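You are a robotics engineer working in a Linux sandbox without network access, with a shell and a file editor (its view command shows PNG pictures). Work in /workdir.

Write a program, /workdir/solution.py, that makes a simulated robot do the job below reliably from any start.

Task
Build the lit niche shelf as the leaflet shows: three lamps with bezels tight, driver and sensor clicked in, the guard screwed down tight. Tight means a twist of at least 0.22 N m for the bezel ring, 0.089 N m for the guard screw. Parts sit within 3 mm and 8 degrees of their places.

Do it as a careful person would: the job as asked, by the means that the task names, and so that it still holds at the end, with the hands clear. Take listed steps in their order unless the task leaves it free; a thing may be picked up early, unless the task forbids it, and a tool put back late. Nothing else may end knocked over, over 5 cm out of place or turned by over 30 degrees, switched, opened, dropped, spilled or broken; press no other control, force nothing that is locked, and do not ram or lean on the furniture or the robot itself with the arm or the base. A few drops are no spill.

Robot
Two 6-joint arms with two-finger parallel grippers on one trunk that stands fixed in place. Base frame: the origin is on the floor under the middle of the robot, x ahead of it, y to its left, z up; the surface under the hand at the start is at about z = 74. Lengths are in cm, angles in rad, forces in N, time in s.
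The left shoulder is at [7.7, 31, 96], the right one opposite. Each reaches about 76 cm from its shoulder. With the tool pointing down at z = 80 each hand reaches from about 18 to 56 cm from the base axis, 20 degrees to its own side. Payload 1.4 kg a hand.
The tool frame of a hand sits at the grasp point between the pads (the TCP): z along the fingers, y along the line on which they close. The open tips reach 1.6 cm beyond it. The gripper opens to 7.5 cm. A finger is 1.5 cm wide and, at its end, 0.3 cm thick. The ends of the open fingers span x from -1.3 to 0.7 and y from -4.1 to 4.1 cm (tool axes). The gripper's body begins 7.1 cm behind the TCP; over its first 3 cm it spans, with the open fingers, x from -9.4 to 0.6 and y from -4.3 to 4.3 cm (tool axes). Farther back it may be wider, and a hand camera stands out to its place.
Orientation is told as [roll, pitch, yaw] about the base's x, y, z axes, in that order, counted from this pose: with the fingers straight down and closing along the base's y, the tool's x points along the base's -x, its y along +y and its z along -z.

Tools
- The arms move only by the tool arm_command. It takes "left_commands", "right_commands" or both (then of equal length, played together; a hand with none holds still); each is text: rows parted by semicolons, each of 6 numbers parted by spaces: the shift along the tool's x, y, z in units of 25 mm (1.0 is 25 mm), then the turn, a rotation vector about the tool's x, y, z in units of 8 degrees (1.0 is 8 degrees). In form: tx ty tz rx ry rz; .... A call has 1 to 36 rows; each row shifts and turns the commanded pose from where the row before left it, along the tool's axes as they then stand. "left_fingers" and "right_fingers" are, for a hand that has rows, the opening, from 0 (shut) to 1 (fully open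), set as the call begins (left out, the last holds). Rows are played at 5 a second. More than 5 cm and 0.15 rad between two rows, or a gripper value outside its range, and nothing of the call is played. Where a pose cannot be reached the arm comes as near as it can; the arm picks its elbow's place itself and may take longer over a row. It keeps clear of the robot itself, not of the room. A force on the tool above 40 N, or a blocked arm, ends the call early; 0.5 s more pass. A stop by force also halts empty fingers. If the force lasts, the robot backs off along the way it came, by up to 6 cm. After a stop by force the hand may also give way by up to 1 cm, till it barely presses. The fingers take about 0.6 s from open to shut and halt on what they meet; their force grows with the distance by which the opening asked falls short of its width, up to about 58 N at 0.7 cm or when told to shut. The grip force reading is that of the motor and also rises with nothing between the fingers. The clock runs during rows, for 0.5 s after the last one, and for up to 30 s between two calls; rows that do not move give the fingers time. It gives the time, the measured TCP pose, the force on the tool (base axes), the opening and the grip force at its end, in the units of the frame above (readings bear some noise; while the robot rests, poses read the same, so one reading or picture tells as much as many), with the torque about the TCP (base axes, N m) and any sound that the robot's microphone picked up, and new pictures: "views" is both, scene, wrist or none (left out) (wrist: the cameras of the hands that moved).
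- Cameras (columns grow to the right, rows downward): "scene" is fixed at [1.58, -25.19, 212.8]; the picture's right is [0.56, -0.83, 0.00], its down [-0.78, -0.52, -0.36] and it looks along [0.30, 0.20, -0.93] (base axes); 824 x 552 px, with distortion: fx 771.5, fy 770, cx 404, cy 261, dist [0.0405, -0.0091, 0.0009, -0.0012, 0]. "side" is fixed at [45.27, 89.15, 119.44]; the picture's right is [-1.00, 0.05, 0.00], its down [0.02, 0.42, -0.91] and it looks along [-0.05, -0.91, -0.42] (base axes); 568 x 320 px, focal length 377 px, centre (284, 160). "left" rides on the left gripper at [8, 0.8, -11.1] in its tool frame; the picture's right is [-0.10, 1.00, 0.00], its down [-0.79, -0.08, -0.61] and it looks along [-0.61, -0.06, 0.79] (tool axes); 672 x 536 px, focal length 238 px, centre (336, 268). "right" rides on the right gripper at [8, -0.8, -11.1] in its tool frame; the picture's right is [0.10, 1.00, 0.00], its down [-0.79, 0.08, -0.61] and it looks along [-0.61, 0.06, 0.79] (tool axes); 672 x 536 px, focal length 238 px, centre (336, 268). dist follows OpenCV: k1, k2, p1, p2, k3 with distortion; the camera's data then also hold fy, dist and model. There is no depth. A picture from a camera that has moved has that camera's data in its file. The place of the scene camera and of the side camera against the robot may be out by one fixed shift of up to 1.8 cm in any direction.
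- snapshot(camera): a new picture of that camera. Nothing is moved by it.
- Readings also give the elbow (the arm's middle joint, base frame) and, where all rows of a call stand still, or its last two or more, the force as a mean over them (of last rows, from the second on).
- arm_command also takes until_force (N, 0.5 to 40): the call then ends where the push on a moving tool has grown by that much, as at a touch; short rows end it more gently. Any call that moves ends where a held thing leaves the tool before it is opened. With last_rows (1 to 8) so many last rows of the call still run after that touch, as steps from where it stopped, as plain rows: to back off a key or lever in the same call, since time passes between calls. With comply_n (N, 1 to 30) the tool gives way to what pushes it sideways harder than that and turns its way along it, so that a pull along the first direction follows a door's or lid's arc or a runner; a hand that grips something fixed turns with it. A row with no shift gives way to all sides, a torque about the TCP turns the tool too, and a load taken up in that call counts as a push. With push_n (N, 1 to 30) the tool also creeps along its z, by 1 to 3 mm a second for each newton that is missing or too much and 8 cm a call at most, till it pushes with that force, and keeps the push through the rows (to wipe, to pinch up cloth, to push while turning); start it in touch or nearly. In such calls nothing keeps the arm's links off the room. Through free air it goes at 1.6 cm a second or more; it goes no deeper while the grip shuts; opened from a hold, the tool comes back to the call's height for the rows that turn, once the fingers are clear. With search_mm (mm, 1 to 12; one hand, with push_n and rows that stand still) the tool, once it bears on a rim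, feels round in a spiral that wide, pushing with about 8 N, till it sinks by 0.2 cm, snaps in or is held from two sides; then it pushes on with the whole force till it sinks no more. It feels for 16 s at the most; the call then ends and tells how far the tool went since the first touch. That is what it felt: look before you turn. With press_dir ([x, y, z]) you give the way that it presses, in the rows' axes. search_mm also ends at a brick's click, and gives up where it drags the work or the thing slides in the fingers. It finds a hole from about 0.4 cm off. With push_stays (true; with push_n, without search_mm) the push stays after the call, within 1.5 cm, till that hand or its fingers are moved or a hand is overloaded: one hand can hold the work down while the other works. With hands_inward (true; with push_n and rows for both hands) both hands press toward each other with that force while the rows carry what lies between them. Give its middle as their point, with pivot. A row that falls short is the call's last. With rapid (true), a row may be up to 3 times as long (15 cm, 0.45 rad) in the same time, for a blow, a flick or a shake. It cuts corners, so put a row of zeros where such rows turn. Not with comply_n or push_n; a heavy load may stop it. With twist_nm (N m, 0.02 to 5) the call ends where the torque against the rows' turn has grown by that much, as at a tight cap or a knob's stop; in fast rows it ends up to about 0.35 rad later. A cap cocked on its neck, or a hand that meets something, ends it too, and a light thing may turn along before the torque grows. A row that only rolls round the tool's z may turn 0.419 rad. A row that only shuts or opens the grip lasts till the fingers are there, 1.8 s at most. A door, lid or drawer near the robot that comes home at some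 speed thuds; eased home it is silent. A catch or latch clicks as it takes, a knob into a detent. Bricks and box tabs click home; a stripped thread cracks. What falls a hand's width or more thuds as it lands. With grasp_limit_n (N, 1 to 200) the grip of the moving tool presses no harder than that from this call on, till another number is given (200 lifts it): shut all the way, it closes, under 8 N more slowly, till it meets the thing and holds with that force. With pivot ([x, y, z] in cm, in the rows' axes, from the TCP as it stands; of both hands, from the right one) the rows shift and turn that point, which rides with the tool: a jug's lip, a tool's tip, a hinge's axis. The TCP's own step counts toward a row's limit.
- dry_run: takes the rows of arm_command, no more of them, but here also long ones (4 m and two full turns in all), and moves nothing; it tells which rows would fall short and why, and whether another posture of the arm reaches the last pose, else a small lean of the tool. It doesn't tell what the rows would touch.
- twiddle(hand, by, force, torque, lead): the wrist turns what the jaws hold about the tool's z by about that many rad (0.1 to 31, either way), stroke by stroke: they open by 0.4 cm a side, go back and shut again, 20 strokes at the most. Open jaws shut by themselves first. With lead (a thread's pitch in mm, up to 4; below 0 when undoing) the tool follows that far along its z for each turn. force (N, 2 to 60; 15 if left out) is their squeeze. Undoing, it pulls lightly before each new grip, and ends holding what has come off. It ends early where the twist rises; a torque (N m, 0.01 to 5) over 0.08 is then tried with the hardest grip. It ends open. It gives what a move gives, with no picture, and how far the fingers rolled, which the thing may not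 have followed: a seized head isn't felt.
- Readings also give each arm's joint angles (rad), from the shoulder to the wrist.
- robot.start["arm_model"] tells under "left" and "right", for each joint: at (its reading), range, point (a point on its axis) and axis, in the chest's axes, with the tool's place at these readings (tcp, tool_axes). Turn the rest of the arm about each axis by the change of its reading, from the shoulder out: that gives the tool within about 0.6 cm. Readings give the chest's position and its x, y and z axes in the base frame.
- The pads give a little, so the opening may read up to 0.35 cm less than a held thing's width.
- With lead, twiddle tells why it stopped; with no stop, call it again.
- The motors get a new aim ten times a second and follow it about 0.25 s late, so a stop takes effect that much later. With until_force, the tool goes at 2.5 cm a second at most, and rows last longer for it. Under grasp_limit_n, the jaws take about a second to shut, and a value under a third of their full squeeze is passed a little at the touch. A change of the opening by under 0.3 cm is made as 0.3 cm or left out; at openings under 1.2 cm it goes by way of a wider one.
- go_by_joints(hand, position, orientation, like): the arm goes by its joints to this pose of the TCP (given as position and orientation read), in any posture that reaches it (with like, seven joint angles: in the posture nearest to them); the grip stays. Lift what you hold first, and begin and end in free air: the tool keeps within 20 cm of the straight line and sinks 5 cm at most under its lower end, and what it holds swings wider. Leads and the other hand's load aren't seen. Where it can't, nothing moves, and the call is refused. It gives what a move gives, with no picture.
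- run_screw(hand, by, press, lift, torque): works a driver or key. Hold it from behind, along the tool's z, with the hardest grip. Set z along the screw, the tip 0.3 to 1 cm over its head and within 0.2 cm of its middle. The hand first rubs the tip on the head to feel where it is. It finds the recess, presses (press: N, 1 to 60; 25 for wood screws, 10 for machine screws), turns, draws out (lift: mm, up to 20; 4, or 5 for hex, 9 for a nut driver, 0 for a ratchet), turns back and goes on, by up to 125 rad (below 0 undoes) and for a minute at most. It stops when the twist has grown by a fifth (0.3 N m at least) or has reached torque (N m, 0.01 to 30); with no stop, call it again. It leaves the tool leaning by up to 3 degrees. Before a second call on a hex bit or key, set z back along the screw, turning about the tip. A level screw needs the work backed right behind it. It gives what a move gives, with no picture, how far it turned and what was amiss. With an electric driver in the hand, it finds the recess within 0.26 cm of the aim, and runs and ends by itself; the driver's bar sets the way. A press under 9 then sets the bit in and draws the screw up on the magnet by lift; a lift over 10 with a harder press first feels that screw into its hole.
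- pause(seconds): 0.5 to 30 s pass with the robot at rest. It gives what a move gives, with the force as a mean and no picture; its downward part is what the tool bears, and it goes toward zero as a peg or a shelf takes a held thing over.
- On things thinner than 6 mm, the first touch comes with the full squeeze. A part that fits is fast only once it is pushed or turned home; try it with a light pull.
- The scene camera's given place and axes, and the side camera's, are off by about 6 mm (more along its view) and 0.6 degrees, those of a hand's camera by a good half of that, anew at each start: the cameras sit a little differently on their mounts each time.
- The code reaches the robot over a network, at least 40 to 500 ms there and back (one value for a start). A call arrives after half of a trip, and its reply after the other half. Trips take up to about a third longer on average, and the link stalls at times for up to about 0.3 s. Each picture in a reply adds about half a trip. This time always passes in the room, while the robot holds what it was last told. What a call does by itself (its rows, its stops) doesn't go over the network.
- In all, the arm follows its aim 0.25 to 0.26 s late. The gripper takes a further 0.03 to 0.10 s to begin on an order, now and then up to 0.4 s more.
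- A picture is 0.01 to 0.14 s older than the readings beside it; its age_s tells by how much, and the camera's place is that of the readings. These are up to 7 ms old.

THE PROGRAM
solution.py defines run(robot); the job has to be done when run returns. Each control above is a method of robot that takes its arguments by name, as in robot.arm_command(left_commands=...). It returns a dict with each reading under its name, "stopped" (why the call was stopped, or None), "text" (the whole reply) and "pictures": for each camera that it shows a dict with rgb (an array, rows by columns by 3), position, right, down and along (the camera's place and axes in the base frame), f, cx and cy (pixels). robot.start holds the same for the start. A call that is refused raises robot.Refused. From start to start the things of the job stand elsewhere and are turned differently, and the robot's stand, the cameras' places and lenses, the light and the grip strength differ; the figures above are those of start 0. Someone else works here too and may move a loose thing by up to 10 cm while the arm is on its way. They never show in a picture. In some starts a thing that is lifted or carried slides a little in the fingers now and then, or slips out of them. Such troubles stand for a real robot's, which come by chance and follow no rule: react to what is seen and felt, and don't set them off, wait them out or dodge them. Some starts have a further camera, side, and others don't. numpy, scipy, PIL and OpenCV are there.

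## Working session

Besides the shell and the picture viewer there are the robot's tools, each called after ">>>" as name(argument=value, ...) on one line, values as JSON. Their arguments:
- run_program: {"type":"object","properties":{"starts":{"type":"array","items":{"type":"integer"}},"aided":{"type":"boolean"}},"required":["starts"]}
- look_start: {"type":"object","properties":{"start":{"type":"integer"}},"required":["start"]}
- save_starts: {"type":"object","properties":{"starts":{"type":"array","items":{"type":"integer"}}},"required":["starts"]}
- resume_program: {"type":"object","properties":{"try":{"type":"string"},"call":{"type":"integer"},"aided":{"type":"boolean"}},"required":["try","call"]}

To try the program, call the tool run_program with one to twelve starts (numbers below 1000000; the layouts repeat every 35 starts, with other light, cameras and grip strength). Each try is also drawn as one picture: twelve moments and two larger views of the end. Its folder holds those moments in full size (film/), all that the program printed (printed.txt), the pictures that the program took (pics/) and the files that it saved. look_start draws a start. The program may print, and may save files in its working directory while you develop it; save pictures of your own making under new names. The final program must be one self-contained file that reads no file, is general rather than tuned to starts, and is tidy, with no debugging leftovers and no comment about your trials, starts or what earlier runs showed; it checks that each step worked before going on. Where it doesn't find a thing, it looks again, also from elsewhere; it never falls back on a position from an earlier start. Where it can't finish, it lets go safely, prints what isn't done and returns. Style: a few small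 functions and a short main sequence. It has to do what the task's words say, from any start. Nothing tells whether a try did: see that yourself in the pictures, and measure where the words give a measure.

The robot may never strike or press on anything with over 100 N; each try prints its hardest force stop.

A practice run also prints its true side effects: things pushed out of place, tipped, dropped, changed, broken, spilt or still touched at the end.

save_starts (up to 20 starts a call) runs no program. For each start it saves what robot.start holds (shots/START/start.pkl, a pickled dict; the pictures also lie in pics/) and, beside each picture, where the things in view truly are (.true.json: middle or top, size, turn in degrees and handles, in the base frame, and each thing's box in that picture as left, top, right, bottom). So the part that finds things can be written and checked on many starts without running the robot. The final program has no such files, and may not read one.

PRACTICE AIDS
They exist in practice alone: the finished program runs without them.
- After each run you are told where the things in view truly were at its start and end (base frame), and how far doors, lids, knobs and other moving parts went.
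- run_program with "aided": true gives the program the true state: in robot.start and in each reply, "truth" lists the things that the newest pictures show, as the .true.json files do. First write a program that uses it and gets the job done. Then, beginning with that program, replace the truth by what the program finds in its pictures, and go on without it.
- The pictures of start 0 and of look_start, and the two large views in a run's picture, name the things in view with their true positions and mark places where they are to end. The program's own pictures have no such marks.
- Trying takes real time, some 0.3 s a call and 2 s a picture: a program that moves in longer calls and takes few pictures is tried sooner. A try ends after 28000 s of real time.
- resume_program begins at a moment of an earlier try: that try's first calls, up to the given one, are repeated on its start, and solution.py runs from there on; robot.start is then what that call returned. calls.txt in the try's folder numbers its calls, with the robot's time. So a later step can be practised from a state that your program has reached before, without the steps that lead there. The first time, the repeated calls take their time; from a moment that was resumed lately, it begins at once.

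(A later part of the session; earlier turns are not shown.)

>>> run_program(starts=[0,7,16,17,22,24,13,20,11,19,34,15], aided=true)

```text
start 0: the program ran to its end; ended at 4083 s after 1531 calls; force stops 0; side effects: none; picture: runs/041_start0/film.png
truly, at the start (base frame, cm): niche shelf middle [49.8, -0.9, 75.4], turned -8.0 degrees; lamp housing middle [37.5, 40.0, 76.2], turned -90.0 degrees; light module middle [47.8, 38.8, 76.2], turned 115.0 degrees; diffuser middle [61.2, 41.1, 75.3], turned -63.0 degrees; lamp housing middle [37.5, 31.0, 76.2], turned -90.0 degrees; light module middle [48.3, 15.4, 75.2], turned 24.0 degrees; diffuser middle [59.3, 31.1, 75.5], turned 105.0 degrees; lamp housing middle [37.5, 22.0, 76.2], turned -90.0 degrees; light module middle [47.2, 22.0, 76.2], turned -90.0 degrees; diffuser middle [60.9, 17.5, 75.1], turned -72.0 degrees; driver guard middle [51.6, -27.6, 75.5], turned -93.0 degrees; bezel ring middle [37.7, -22.4, 76.0], turned 82.0 degrees; bezel ring middle [36.3, -30.0, 76.0], turned -93.0 degrees; bezel ring middle [32.5, -43.3, 75.7], turned -165.0 degrees; plug-in driver middle [44.6, -25.2, 76.6], turned -93.0 degrees; touch sensor middle [50.3, -47.8, 75.1], turned 146.0 degrees
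truly, at the end (base frame, cm): niche shelf middle [34.8, 4.2, 75.4], turned 19.0 degrees; lamp housing middle [45.0, 3.9, 76.7], turned 18.0 degrees; light module middle [45.2, 3.3, 77.7], turned 19.0 degrees; diffuser middle [45.2, 3.4, 78.6], turned 131.0 degrees; lamp housing middle [36.0, 0.9, 76.7], turned 20.0 degrees; light module middle [27.2, -2.9, 77.7], turned 20.0 degrees; diffuser middle [36.3, 0.3, 78.6], turned -27.0 degrees; lamp housing middle [27.0, -2.3, 76.7], turned 20.0 degrees; light module middle [36.3, 0.3, 77.7], turned -160.0 degrees; diffuser middle [27.3, -2.8, 78.6], turned 166.0 degrees; driver guard middle [51.5, -28.3, 75.5], turned -91.0 degrees; bezel ring middle [27.2, -2.9, 78.3], turned -82.0 degrees; bezel ring middle [36.3, 0.2, 78.3], turned 134.0 degrees; bezel ring middle [45.2, 3.3, 78.3], turned -67.0 degrees; plug-in driver middle [44.4, -26.1, 76.6], turned -91.0 degrees; touch sensor middle [43.5, 12.2, 76.7], turned -144.0 degrees

start 7: the program ran to its end; ended at 2722 s after 1094 calls; force stops 0; side effects: none; picture: runs/041_start7/film.png
truly, at the start (base frame, cm): niche shelf middle [44.6, 12.7, 75.4], turned 10.0 degrees; lamp housing middle [36.5, 48.3, 76.2], turned -88.0 degrees; light module middle [46.2, 48.7, 76.2], turned -88.0 degrees; diffuser middle [58.1, 49.9, 75.5], turned -122.0 degrees; lamp housing middle [36.8, 39.4, 76.2], turned -88.0 degrees; light module middle [46.5, 39.7, 76.2], turned -88.0 degrees; diffuser middle [54.5, 39.9, 75.5], turned -88.0 degrees; lamp housing middle [37.1, 30.4, 76.2], turned -88.0 degrees; light module middle [45.8, 26.8, 75.8], turned 179.0 degrees; diffuser middle [66.6, 34.4, 74.6], turned 46.0 degrees; driver guard middle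 [51.1, -17.8, 75.5], turned -90.0 degrees; bezel ring middle [36.0, -12.0, 76.0], turned -90.0 degrees; bezel ring middle [36.5, -22.4, 76.0], turned -90.0 degrees; bezel ring middle [34.2, -31.5, 76.0], turned 80.0 degrees; plug-in driver middle [44.0, -15.8, 76.6], turned -90.0 degrees; touch sensor middle [44.8, -38.5, 75.1], turned 165.0 degrees
truly, at the end (base frame, cm): niche shelf middle [30.9, 10.8, 75.4], turned 16.0 degrees; lamp housing middle [41.2, 10.1, 76.7], turned 17.0 degrees; light module middle [41.4, 9.4, 77.7], turned -163.0 degrees; diffuser middle [41.4, 9.4, 78.6], turned -89.0 degrees; lamp housing middle [32.0, 7.4, 76.7], turned 17.0 degrees; light module middle [32.2, 6.7, 77.7], turned 17.0 degrees; diffuser middle [32.3, 6.7, 78.6], turned -36.0 degrees; lamp housing middle [22.8, 4.7, 76.7], turned 17.0 degrees; light module middle [23.0, 4.0, 77.7], turned -163.0 degrees; diffuser middle [23.0, 3.9, 78.6], turned 77.0 degrees; driver guard middle [51.1, -17.8, 75.5], turned -90.0 degrees; bezel ring middle [32.2, 6.8, 78.3], turned 37.0 degrees; bezel ring middle [23.0, 4.0, 78.3], turned 112.0 degrees; bezel ring middle [41.4, 9.4, 78.3], turned 28.0 degrees; plug-in driver middle [44.0, -15.8, 76.6], turned -90.0 degrees; touch sensor middle [28.9, -36.5, 75.0], turned -137.0 degrees

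start 16: the program ran to its end; ended at 1819 s after 728 calls; force stops 0; side effects: none; picture: runs/041_start16/film.png
truly, at the start (base frame, cm): niche shelf middle [33.7, 4.5, 75.4], turned -88.0 degrees; lamp housing middle [27.3, 47.6, 76.2], turned -90.0 degrees; light module middle [38.0, 45.5, 76.1], turned 177.0 degrees; diffuser middle [52.2, 43.3, 75.1], turned -137.0 degrees; lamp housing middle [27.3, 38.7, 76.2], turned -90.0 degrees; light module middle [37.1, 38.7, 76.2], turned -90.0 degrees; diffuser middle [45.1, 38.7, 75.5], turned -90.0 degrees; lamp housing middle [27.4, 29.7, 76.2], turned -90.0 degrees; light module middle [37.1, 29.7, 76.2], turned -90.0 degrees; diffuser middle [49.3, 26.3, 75.2], turned -125.0 degrees; driver guard middle [41.2, -25.5, 75.5], turned -89.0 degrees; bezel ring middle [26.0, -17.0, 76.0], turned -90.0 degrees; bezel ring middle [26.0, -26.0, 76.0], turned -90.0 degrees; bezel ring middle [27.9, -34.4, 76.0], turned -167.0 degrees; plug-in driver middle [34.0, -20.8, 76.6], turned -90.0 degrees; touch sensor middle [41.3, -37.6, 76.0], turned -137.0 degrees
truly, at the end (base frame, cm): niche shelf middle [23.4, 6.3, 75.4], turned -87.0 degrees; lamp housing middle [19.8, 6.1, 76.7], turned -87.0 degrees; light module middle [19.8, -3.5, 77.7], turned 93.0 degrees; diffuser middle [19.2, 6.1, 78.6], turned 137.0 degrees; lamp housing middle [20.4, -3.5, 76.7], turned -87.0 degrees; light module middle [19.2, 6.0, 77.7], turned 94.0 degrees; diffuser middle [19.8, -3.4, 78.6], turned 165.0 degrees; lamp housing middle [19.3, 15.6, 76.7], turned -85.0 degrees; light module middle [18.7, 15.6, 77.7], turned -86.0 degrees; diffuser middle [18.7, 15.6, 78.6], turned -4.0 degrees; driver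 guard middle [41.2, -25.5, 75.5], turned -90.0 degrees; bezel ring middle [26.0, -17.0, 76.0], turned -90.0 degrees; bezel ring middle [19.2, 6.1, 78.8], turned 138.0 degrees; bezel ring middle [18.7, 15.5, 78.3], turned 2.0 degrees; plug-in driver middle [34.0, -20.8, 76.6], turned -90.0 degrees; touch sensor middle [41.3, -37.6, 76.0], turned -137.0 degrees
EXC

start 17: the program ran to its end; ended at 2391 s after 916 calls; force stops 0; side effects: none; picture: runs/041_start17/film.png
truly, at the start (base frame, cm): niche shelf middle [53.5, 4.7, 75.4], turned 42.0 degrees; lamp housing middle [30.2, 43.9, 75.8], turned 95.0 degrees; light module middle [53.4, 49.4, 75.5], turned -57.0 degrees; diffuser middle [71.7, 35.9, 74.6], turned 145.0 degrees; lamp housing middle [37.5, 36.0, 76.2], turned -90.0 degrees; light module middle [47.7, 37.7, 76.2], turned 68.0 degrees; diffuser middle [55.2, 36.0, 75.5], turned -90.0 degrees; lamp housing middle [37.5, 27.0, 76.2], turned -90.0 degrees; light module middle [45.0, 28.7, 76.1], turned 83.0 degrees; diffuser middle [59.1, 26.8, 75.5], turned -152.0 degrees; driver guard middle [51.1, -22.8, 75.5], turned -90.0 degrees; bezel ring middle [36.0, -17.0, 76.0], turned -90.0 degrees; bezel ring middle [36.8, -24.4, 76.0], turned -94.0 degrees; bezel ring middle [37.5, -39.2, 76.0], turned -36.0 degrees; plug-in driver middle [44.0, -20.8, 76.6], turned -90.0 degrees; touch sensor middle [49.1, -43.2, 75.1], turned -146.0 degrees
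truly, at the end (base frame, cm): niche shelf middle [52.0, -7.6, 75.4], turned -27.0 degrees; lamp housing middle [59.0, -15.1, 76.7], turned -27.0 degrees; light module middle [58.6, -15.7, 77.7], turned -27.0 degrees; diffuser middle [58.7, -15.7, 78.6], turned 56.0 degrees; lamp housing middle [41.8, -6.4, 76.7], turned -28.0 degrees; light module middle [41.6, -6.9, 77.7], turned -28.0 degrees; diffuser middle [50.2, -11.4, 78.6], turned 93.0 degrees; lamp housing middle [50.5, -10.8, 76.7], turned -26.0 degrees; light module middle [50.2, -11.4, 77.7], turned -26.0 degrees; diffuser middle [41.6, -7.0, 78.6], turned -152.0 degrees; driver guard middle [49.4, -29.2, 75.5], turned -99.0 degrees; bezel ring middle [41.5, -7.0, 78.3], turned 20.0 degrees; bezel ring middle [50.2, -11.4, 78.3], turned -175.0 degrees; bezel ring middle [58.7, -15.7, 78.8], turned 52.0 degrees; plug-in driver middle [42.8, -26.0, 76.6], turned -100.0 degrees; touch sensor middle [48.4, -46.5, 75.1], turned -67.0 degrees
EXC

start 22: the program ran to its end; ended at 2597 s after 970 calls; force stops 0; side effects: none; picture: runs/041_start22/film.png
truly, at the start (base frame, cm): niche shelf middle [54.2, 0.5, 75.4], turned -164.0 degrees; lamp housing middle [42.5, 40.0, 76.2], turned -90.0 degrees; light module middle [52.2, 40.0, 76.2], turned -90.0 degrees; diffuser middle [80.1, 27.8, 74.6], turned 149.0 degrees; lamp housing middle [42.5, 31.0, 76.2], turned -90.0 degrees; light module middle [53.3, 27.1, 76.1], turned 114.0 degrees; diffuser middle [62.9, 32.3, 75.5], turned 2.0 degrees; lamp housing middle [42.5, 22.0, 76.2], turned -90.0 degrees; light module middle [54.0, 19.0, 76.1], turned 69.0 degrees; diffuser middle [63.9, 22.6, 75.5], turned -55.0 degrees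; driver guard middle [56.1, -27.8, 75.5], turned -90.0 degrees; bezel ring middle [41.9, -22.9, 76.0], turned -157.0 degrees; bezel ring middle [41.0, -31.0, 76.0], turned -90.0 degrees; bezel ring middle [42.4, -44.5, 75.9], turned 121.0 degrees; plug-in driver middle [49.0, -25.8, 76.6], turned -90.0 degrees; touch sensor middle [51.7, -47.9, 75.1], turned -56.0 degrees
truly, at the end (base frame, cm): niche shelf middle [46.9, -0.8, 75.4], turned -84.0 degrees; lamp housing middle [44.3, -10.6, 76.7], turned -85.0 degrees; light module middle [43.6, -10.7, 77.7], turned 95.0 degrees; diffuser middle [75.7, 27.9, 74.6], turned 146.0 degrees; lamp housing middle [42.5, 8.4, 76.7], turned -84.0 degrees; light module middle [42.8, -1.3, 77.7], turned -82.0 degrees; diffuser middle [42.7, -1.3, 78.6], turned 128.0 degrees; lamp housing middle [43.4, -1.2, 76.7], turned -84.0 degrees; light module middle [41.8, 8.3, 77.7], turned -84.0 degrees; diffuser middle [41.7, 8.3, 78.6], turned 100.0 degrees; driver guard middle [56.1, -27.8, 75.5], turned -90.0 degrees; bezel ring middle [41.8, 8.3, 78.3], turned 20.0 degrees; bezel ring middle [42.8, -1.3, 78.3], turned -33.0 degrees; bezel ring middle [42.4, -44.5, 75.9], turned 121.0 degrees; plug-in driver middle [49.0, -25.8, 76.6], turned -90.0 degrees; touch sensor middle [33.9, -41.1, 75.1], turned 163.0 degrees

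start 24: the program ran to its end; ended at 3313 s after 1504 calls; force stops 0; side effects: niche led1 on the floor; picture: runs/041_start24/film.png
truly, at the start (base frame, cm): niche shelf middle [54.1, 13.1, 75.4], turned 165.0 degrees; lamp housing middle [42.5, 50.0, 76.2], turned -90.0 degrees; light module middle [54.0, 55.3, 75.3], turned 89.0 degrees; diffuser middle [76.1, 46.8, 74.6], turned 143.0 degrees; lamp housing middle [42.5, 41.0, 76.2], turned -90.0 degrees; light module middle [58.7, 29.9, 76.1], turned -169.0 degrees; diffuser middle [58.0, 39.7, 75.5], turned -33.0 degrees; lamp housing middle [42.5, 32.0, 76.2], turned -90.0 degrees; light module middle [52.2, 32.0, 76.2], turned -90.0 degrees; diffuser middle [71.2, 37.9, 74.6], turned -89.0 degrees; driver guard middle [65.6, -4.1, 74.6], turned -179.0 degrees; bezel ring middle [49.8, -4.4, 75.1], turned 35.0 degrees; bezel ring middle [41.0, -21.0, 76.0], turned -90.0 degrees; bezel ring middle [42.5, -28.6, 76.0], turned 13.0 degrees; plug-in driver middle [49.0, -15.8, 76.6], turned -90.0 degrees; touch sensor middle [48.6, -31.4, 76.0], turned 159.0 degrees
truly, at the end (base frame, cm): niche shelf middle [49.7, 4.8, 75.4], turned -2.0 degrees; lamp housing middle [39.9, 1.5, 76.7], turned -2.0 degrees; light module middle [49.5, 0.6, 77.7], turned 175.0 degrees; diffuser middle [76.1, 46.8, 74.6], turned 143.0 degrees; lamp housing middle [49.5, 1.2, 76.7], turned -3.0 degrees; light module middle [131.3, 32.1, 2.1], turned 4.0 degrees; diffuser middle [49.4, 0.6, 78.6], turned 18.0 degrees; lamp housing middle [59.2, 0.9, 76.7], turned -1.0 degrees; light module middle [39.9, 0.8, 77.7], turned -3.0 degrees; diffuser middle [39.9, 0.8, 78.6], turned 73.0 degrees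; driver guard middle [65.8, -6.4, 74.6], turned 179.0 degrees; bezel ring middle [39.9, 0.8, 78.3], turned -107.0 degrees; bezel ring middle [49.5, 0.6, 78.3], turned -132.0 degrees; bezel ring middle [42.4, -28.7, 76.0], turned 12.0 degrees; plug-in driver middle [49.0, -16.0, 76.6], turned -90.0 degrees; touch sensor middle [60.6, 9.3, 76.8], turned 11.0 degrees

start 13: the program ran to its end; ended at 536 s after 222 calls; force stops 2, the hardest at 40 N; side effects: niche screw1 is still touched; niche right is still touched; picture: runs/041_start13/film.png
truly, at the start (base frame, cm): niche shelf middle [41.2, 2.7, 75.4], turned -160.0 degrees; lamp housing middle [32.5, 45.0, 76.2], turned -90.0 degrees; light module middle [40.9, 49.2, 75.5], turned 75.0 degrees; diffuser middle [50.2, 45.0, 75.5], turned -90.0 degrees; lamp housing middle [32.5, 36.0, 76.2], turned -90.0 degrees; light module middle [40.6, 33.2, 76.1], turned -147.0 degrees; diffuser middle [52.2, 35.6, 75.5], turned -9.0 degrees; lamp housing middle [32.5, 27.0, 76.2], turned -90.0 degrees; light module middle [42.2, 27.0, 76.2], turned -90.0 degrees; diffuser middle [64.4, 30.9, 74.6], turned -92.0 degrees; driver guard middle [46.1, -22.8, 75.5], turned -90.0 degrees; bezel ring middle [31.0, -17.0, 76.0], turned -90.0 degrees; bezel ring middle [31.0, -26.0, 76.0], turned -90.0 degrees; bezel ring middle [27.6, -35.2, 76.0], turned -13.0 degrees; plug-in driver middle [38.4, -24.2, 76.6], turned -107.0 degrees; touch sensor middle [25.6, -24.2, 75.1], turned -6.0 degrees
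truly, at the end (base frame, cm): niche shelf middle [31.8, 4.5, 75.4], turned 90.0 degrees; lamp housing middle [32.5, 45.0, 76.2], turned -90.0 degrees; light module middle [40.9, 49.2, 75.5], turned 75.0 degrees; diffuser middle [50.2, 45.0, 75.5], turned -90.0 degrees; lamp housing middle [32.5, 36.0, 76.2], turned -90.0 degrees; light module middle [40.6, 33.2, 76.1], turned -147.0 degrees; diffuser middle [52.2, 35.6, 75.5], turned -9.0 degrees; lamp housing middle [32.5, 27.0, 76.2], turned -90.0 degrees; light module middle [42.2, 27.0, 76.2], turned -90.0 degrees; diffuser middle [64.4, 30.9, 74.6], turned -92.0 degrees; driver guard middle [27.0, 1.4, 77.4], turned -90.0 degrees; bezel ring middle [32.3, -14.7, 76.0], turned -92.0 degrees; bezel ring middle [30.7, -22.5, 76.0], turned -117.0 degrees; bezel ring middle [25.5, -35.3, 75.7], turned -12.0 degrees; plug-in driver middle [27.0, 1.4, 76.2], turned 89.0 degrees; touch sensor middle [25.6, -24.2, 75.1], turned -6.0 degrees
EXC

start 20: the program ran to its end; ended at 1468 s after 619 calls; force stops 0; side effects: none; picture: runs/041_start20/film.png
truly, at the start (base frame, cm): niche shelf middle [48.5, 9.6, 75.4], turned 0.0 degrees; lamp housing middle [30.9, 52.6, 76.0], turned -45.0 degrees; light module middle [46.1, 55.5, 75.2], turned 136.0 degrees; diffuser middle [59.7, 51.2, 75.5], turned -170.0 degrees; lamp housing middle [37.5, 41.0, 76.2], turned -90.0 degrees; light module middle [46.7, 37.6, 76.1], turned -7.0 degrees; diffuser middle [55.2, 41.0, 75.5], turned -90.0 degrees; lamp housing middle [37.5, 32.0, 76.2], turned -90.0 degrees; light module middle [50.8, 25.0, 75.2], turned 125.0 degrees; diffuser middle [71.8, 35.6, 74.6], turned -143.0 degrees; driver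 guard middle [52.1, -22.9, 75.5], turned 86.0 degrees; bezel ring middle [36.2, -5.0, 75.1], turned -163.0 degrees; bezel ring middle [36.0, -21.0, 76.0], turned -90.0 degrees; bezel ring middle [33.2, -32.5, 75.9], turned 15.0 degrees; plug-in driver middle [44.0, -15.8, 76.6], turned -90.0 degrees; touch sensor middle [57.1, -38.0, 75.1], turned -102.0 degrees
truly, at the end (base frame, cm): niche shelf middle [33.3, 10.3, 75.4], turned 92.0 degrees; lamp housing middle [30.9, 52.6, 76.0], turned -45.0 degrees; light module middle [46.1, 55.5, 75.2], turned 136.0 degrees; diffuser middle [59.7, 51.2, 75.5], turned -170.0 degrees; lamp housing middle [37.5, 41.0, 76.2], turned -90.0 degrees; light module middle [46.7, 37.6, 76.1], turned -7.0 degrees; diffuser middle [55.2, 41.0, 75.5], turned -90.0 degrees; lamp housing middle [37.5, 32.0, 76.2], turned -90.0 degrees; light module middle [50.8, 25.0, 75.2], turned 125.0 degrees; diffuser middle [71.8, 35.6, 74.6], turned -143.0 degrees; driver guard middle [28.6, 6.9, 77.4], turned 92.0 degrees; bezel ring middle [34.6, -46.1, 75.1], turned 17.0 degrees; bezel ring middle [36.1, -19.3, 76.0], turned -90.0 degrees; bezel ring middle [33.0, -31.6, 75.8], turned 29.0 degrees; plug-in driver middle [28.6, 6.9, 76.2], turned 92.0 degrees; touch sensor middle [57.1, -38.0, 75.1], turned -102.0 degrees

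start 11: the program ran to its end; ended at 1257 s after 519 calls; force stops 4, the hardest at 40 N; side effects: none; picture: runs/041_start11/film.png
truly, at the start (base frame, cm): niche shelf middle [56.2, 0.5, 75.4], turned 28.0 degrees; lamp housing middle [42.9, 39.4, 76.2], turned -90.0 degrees; light module middle [52.7, 39.4, 76.2], turned -90.0 degrees; diffuser middle [65.1, 38.9, 75.5], turned -89.0 degrees; lamp housing middle [43.0, 30.4, 76.2], turned -90.0 degrees; light module middle [52.7, 30.4, 76.2], turned -90.0 degrees; diffuser middle [60.7, 30.4, 75.5], turned -90.0 degrees; lamp housing middle [43.0, 21.4, 76.2], turned -90.0 degrees; light module middle [52.7, 21.4, 76.2], turned -90.0 degrees; diffuser middle [63.5, 23.4, 75.5], turned -67.0 degrees; driver guard middle [56.8, -24.3, 75.5], turned 89.0 degrees; bezel ring middle [41.4, -21.1, 76.0], turned -93.0 degrees; bezel ring middle [42.3, -29.9, 76.0], turned 91.0 degrees; bezel ring middle [40.2, -43.5, 75.9], turned 36.0 degrees; plug-in driver middle [49.2, -25.3, 76.6], turned -93.0 degrees; touch sensor middle [49.6, -42.5, 76.0], turned 3.0 degrees
truly, at the end (base frame, cm): niche shelf middle [41.5, -1.4, 75.4], turned 75.0 degrees; lamp housing middle [42.9, 39.4, 76.2], turned -90.0 degrees; light module middle [52.7, 39.4, 76.2], turned -90.0 degrees; diffuser middle [65.1, 38.9, 75.5], turned -89.0 degrees; lamp housing middle [43.0, 30.4, 76.2], turned -90.0 degrees; light module middle [52.7, 30.4, 76.2], turned -90.0 degrees; diffuser middle [60.7, 30.4, 75.5], turned -90.0 degrees; lamp housing middle [43.0, 21.4, 76.2], turned -90.0 degrees; light module middle [52.7, 21.4, 76.2], turned -90.0 degrees; diffuser middle [63.5, 23.4, 75.5], turned -67.0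 degrees; driver guard middle [36.0, -3.1, 77.4], turned -105.0 degrees; bezel ring middle [41.3, -21.7, 76.0], turned -92.0 degrees; bezel ring middle [42.3, -30.4, 76.0], turned 91.0 degrees; bezel ring middle [40.4, -44.2, 75.9], turned 37.0 degrees; plug-in driver middle [36.1, -3.2, 76.2], turned 75.0 degrees; touch sensor middle [49.7, -42.9, 76.0], turned 3.0 degrees

start 19: the program ran to its end; ended at 1492 s after 614 calls; force stops 0; side effects: niche base on the floor; niche supply on the floor; niche guard on the floor; niche screw0 on the floor; picture: runs/041_start19/film.png
truly, at the start (base frame, cm): niche shelf middle [52.5, 0.0, 75.4], turned -156.0 degrees; lamp housing middle [42.0, 37.9, 76.2], turned -90.0 degrees; light module middle [50.9, 39.0, 76.2], turned -30.0 degrees; diffuser middle [59.7, 37.9, 75.5], turned -90.0 degrees; lamp housing middle [42.0, 28.9, 76.2], turned -90.0 degrees; light module middle [51.2, 26.3, 76.2], turned 70.0 degrees; diffuser middle [64.1, 30.4, 75.5], turned 141.0 degrees; lamp housing middle [41.9, 19.9, 76.2], turned -90.0 degrees; light module middle [49.2, 19.7, 76.1], turned -162.0 degrees; diffuser middle [71.2, 19.6, 74.6], turned 140.0 degrees; driver guard middle [56.1, -27.8, 75.5], turned -90.0 degrees; bezel ring middle [41.0, -22.0, 76.0], turned -90.0 degrees; bezel ring middle [41.0, -31.0, 76.0], turned -90.0 degrees; bezel ring middle [36.9, -39.1, 76.0], turned -57.0 degrees; plug-in driver middle [49.0, -25.8, 76.6], turned -90.0 degrees; touch sensor middle [50.0, -34.6, 76.0], turned -52.0 degrees
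truly, at the end (base frame, cm): niche shelf middle [23.7, -39.2, 1.4], turned 101.0 degrees; lamp housing middle [42.0, 38.0, 76.2], turned -91.0 degrees; light module middle [51.0, 39.1, 76.2], turned -30.0 degrees; diffuser middle [59.8, 37.9, 75.5], turned -91.0 degrees; lamp housing middle [42.0, 29.0, 76.2], turned -91.0 degrees; light module middle [51.2, 26.3, 76.2], turned 70.0 degrees; diffuser middle [64.1, 30.5, 75.5], turned 141.0 degrees; lamp housing middle [41.9, 20.0, 76.2], turned -91.0 degrees; light module middle [49.2, 19.8, 76.1], turned -162.0 degrees; diffuser middle [71.2, 19.6, 74.6], turned 140.0 degrees; driver guard middle [19.7, -43.2, 3.5], turned 101.0 degrees; bezel ring middle [41.8, -19.6, 76.0], turned -92.0 degrees; bezel ring middle [41.5, -28.6, 76.0], turned -92.0 degrees; bezel ring middle [37.2, -36.6, 76.0], turned -59.0 degrees; plug-in driver middle [19.6, -43.2, 2.4], turned 101.0 degrees; touch sensor middle [50.4, -32.4, 76.0], turned -54.0 degrees

start 34: the program ran to its end; ended at 1342 s after 544 calls; force stops 0; side effects: none; picture: runs/041_start34/film.png
truly, at the start (base frame, cm): niche shelf middle [56.2, -4.0, 75.4], turned -15.0 degrees; lamp housing middle [42.7, 40.6, 76.2], turned -91.0 degrees; light module middle [52.7, 37.4, 76.1], turned -101.0 degrees; diffuser middle [66.0, 42.1, 75.3], turned 89.0 degrees; lamp housing middle [42.5, 31.6, 76.2], turned -91.0 degrees; light module middle [40.7, 14.3, 75.2], turned -83.0 degrees; diffuser middle [60.3, 31.3, 75.5], turned -91.0 degrees; lamp housing middle [42.4, 22.6, 76.2], turned -91.0 degrees; light module middle [52.9, 24.8, 76.2], turned 57.0 degrees; diffuser middle [66.2, 17.9, 75.1], turned 67.0 degrees; driver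 guard middle [56.1, -27.8, 75.5], turned -90.0 degrees; bezel ring middle [41.0, -22.0, 76.0], turned -90.0 degrees; bezel ring middle [41.0, -31.0, 76.0], turned -90.0 degrees; bezel ring middle [49.6, -44.4, 75.9], turned 17.0 degrees; plug-in driver middle [49.0, -25.8, 76.6], turned -90.0 degrees; touch sensor middle [58.5, -43.2, 76.0], turned -59.0 degrees
truly, at the end (base frame, cm): niche shelf middle [38.1, 0.7, 76.6], turned 91.0 degrees; lamp housing middle [42.7, 40.6, 76.2], turned -91.0 degrees; light module middle [52.7, 37.4, 76.1], turned -101.0 degrees; diffuser middle [66.0, 42.1, 75.3], turned 89.0 degrees; lamp housing middle [42.5, 31.6, 76.2], turned -91.0 degrees; light module middle [33.9, 15.1, 75.2], turned 179.0 degrees; diffuser middle [60.3, 31.3, 75.5], turned -91.0 degrees; lamp housing middle [42.4, 22.6, 76.2], turned -91.0 degrees; light module middle [52.9, 24.8, 76.2], turned 57.0 degrees; diffuser middle [66.2, 17.9, 75.1], turned 67.0 degrees; driver guard middle [53.1, -29.1, 75.5], turned -102.0 degrees; bezel ring middle [40.5, -22.0, 76.0], turned -91.0 degrees; bezel ring middle [40.7, -31.0, 76.0], turned -91.0 degrees; bezel ring middle [49.6, -44.4, 75.9], turned 17.0 degrees; plug-in driver middle [33.4, -2.7, 77.2], turned 91.0 degrees; touch sensor middle [58.5, -43.2, 76.0], turned -59.0 degrees

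start 15: the program ran to its end; ended at 2332 s after 935 calls; force stops 0; side effects: none; picture: runs/041_start15/film.png
truly, at the start (base frame, cm): niche shelf middle [52.6, -4.4, 75.4], turned 7.0 degrees; lamp housing middle [31.4, 43.1, 76.0], turned -56.0 degrees; light module middle [46.3, 42.9, 76.1], turned -144.0 degrees; diffuser middle [55.7, 40.3, 75.5], turned -93.0 degrees; lamp housing middle [37.5, 32.2, 76.2], turned -93.0 degrees; light module middle [36.7, 23.3, 76.1], turned 176.0 degrees; diffuser middle [57.4, 33.1, 75.5], turned -111.0 degrees; lamp housing middle [60.6, 13.2, 75.3], turned 145.0 degrees; light module middle [43.2, 23.8, 76.1], turned -130.0 degrees; diffuser middle [70.1, 25.8, 74.6], turned -75.0 degrees; driver guard middle [51.1, -27.8, 75.5], turned -90.0 degrees; bezel ring middle [36.0, -22.0, 76.0], turned -90.0 degrees; bezel ring middle [36.0, -31.0, 76.0], turned -90.0 degrees; bezel ring middle [36.0, -40.0, 76.0], turned -90.0 degrees; plug-in driver middle [44.0, -25.8, 76.6], turned -90.0 degrees; touch sensor middle [41.9, -40.5, 76.0], turned -176.0 degrees
truly, at the end (base frame, cm): niche shelf middle [33.6, 1.9, 75.4], turned 91.0 degrees; lamp housing middle [31.4, 43.1, 76.0], turned -56.0 degrees; light module middle [46.3, 42.9, 76.1], turned -144.0 degrees; diffuser middle [55.7, 40.3, 75.5], turned -93.0 degrees; lamp housing middle [37.5, 32.2, 76.2], turned -93.0 degrees; light module middle [36.7, 23.3, 76.1], turned 176.0 degrees; diffuser middle [57.4, 33.1, 75.5], turned -111.0 degrees; lamp housing middle [60.6, 13.2, 75.3], turned 145.0 degrees; light module middle [43.2, 23.8, 76.1], turned -130.0 degrees; diffuser middle [70.1, 25.8, 74.6], turned -75.0 degrees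; driver guard middle [28.8, -1.3, 77.4], turned -89.0 degrees; bezel ring middle [36.0, -22.0, 76.0], turned -90.0 degrees; bezel ring middle [36.0, -31.0, 76.0], turned -90.0 degrees; bezel ring middle [36.0, -40.0, 76.0], turned -90.0 degrees; plug-in driver middle [28.9, -1.4, 76.2], turned 91.0 degrees; touch sensor middle [41.9, -40.5, 76.0], turned -176.0 degrees
```

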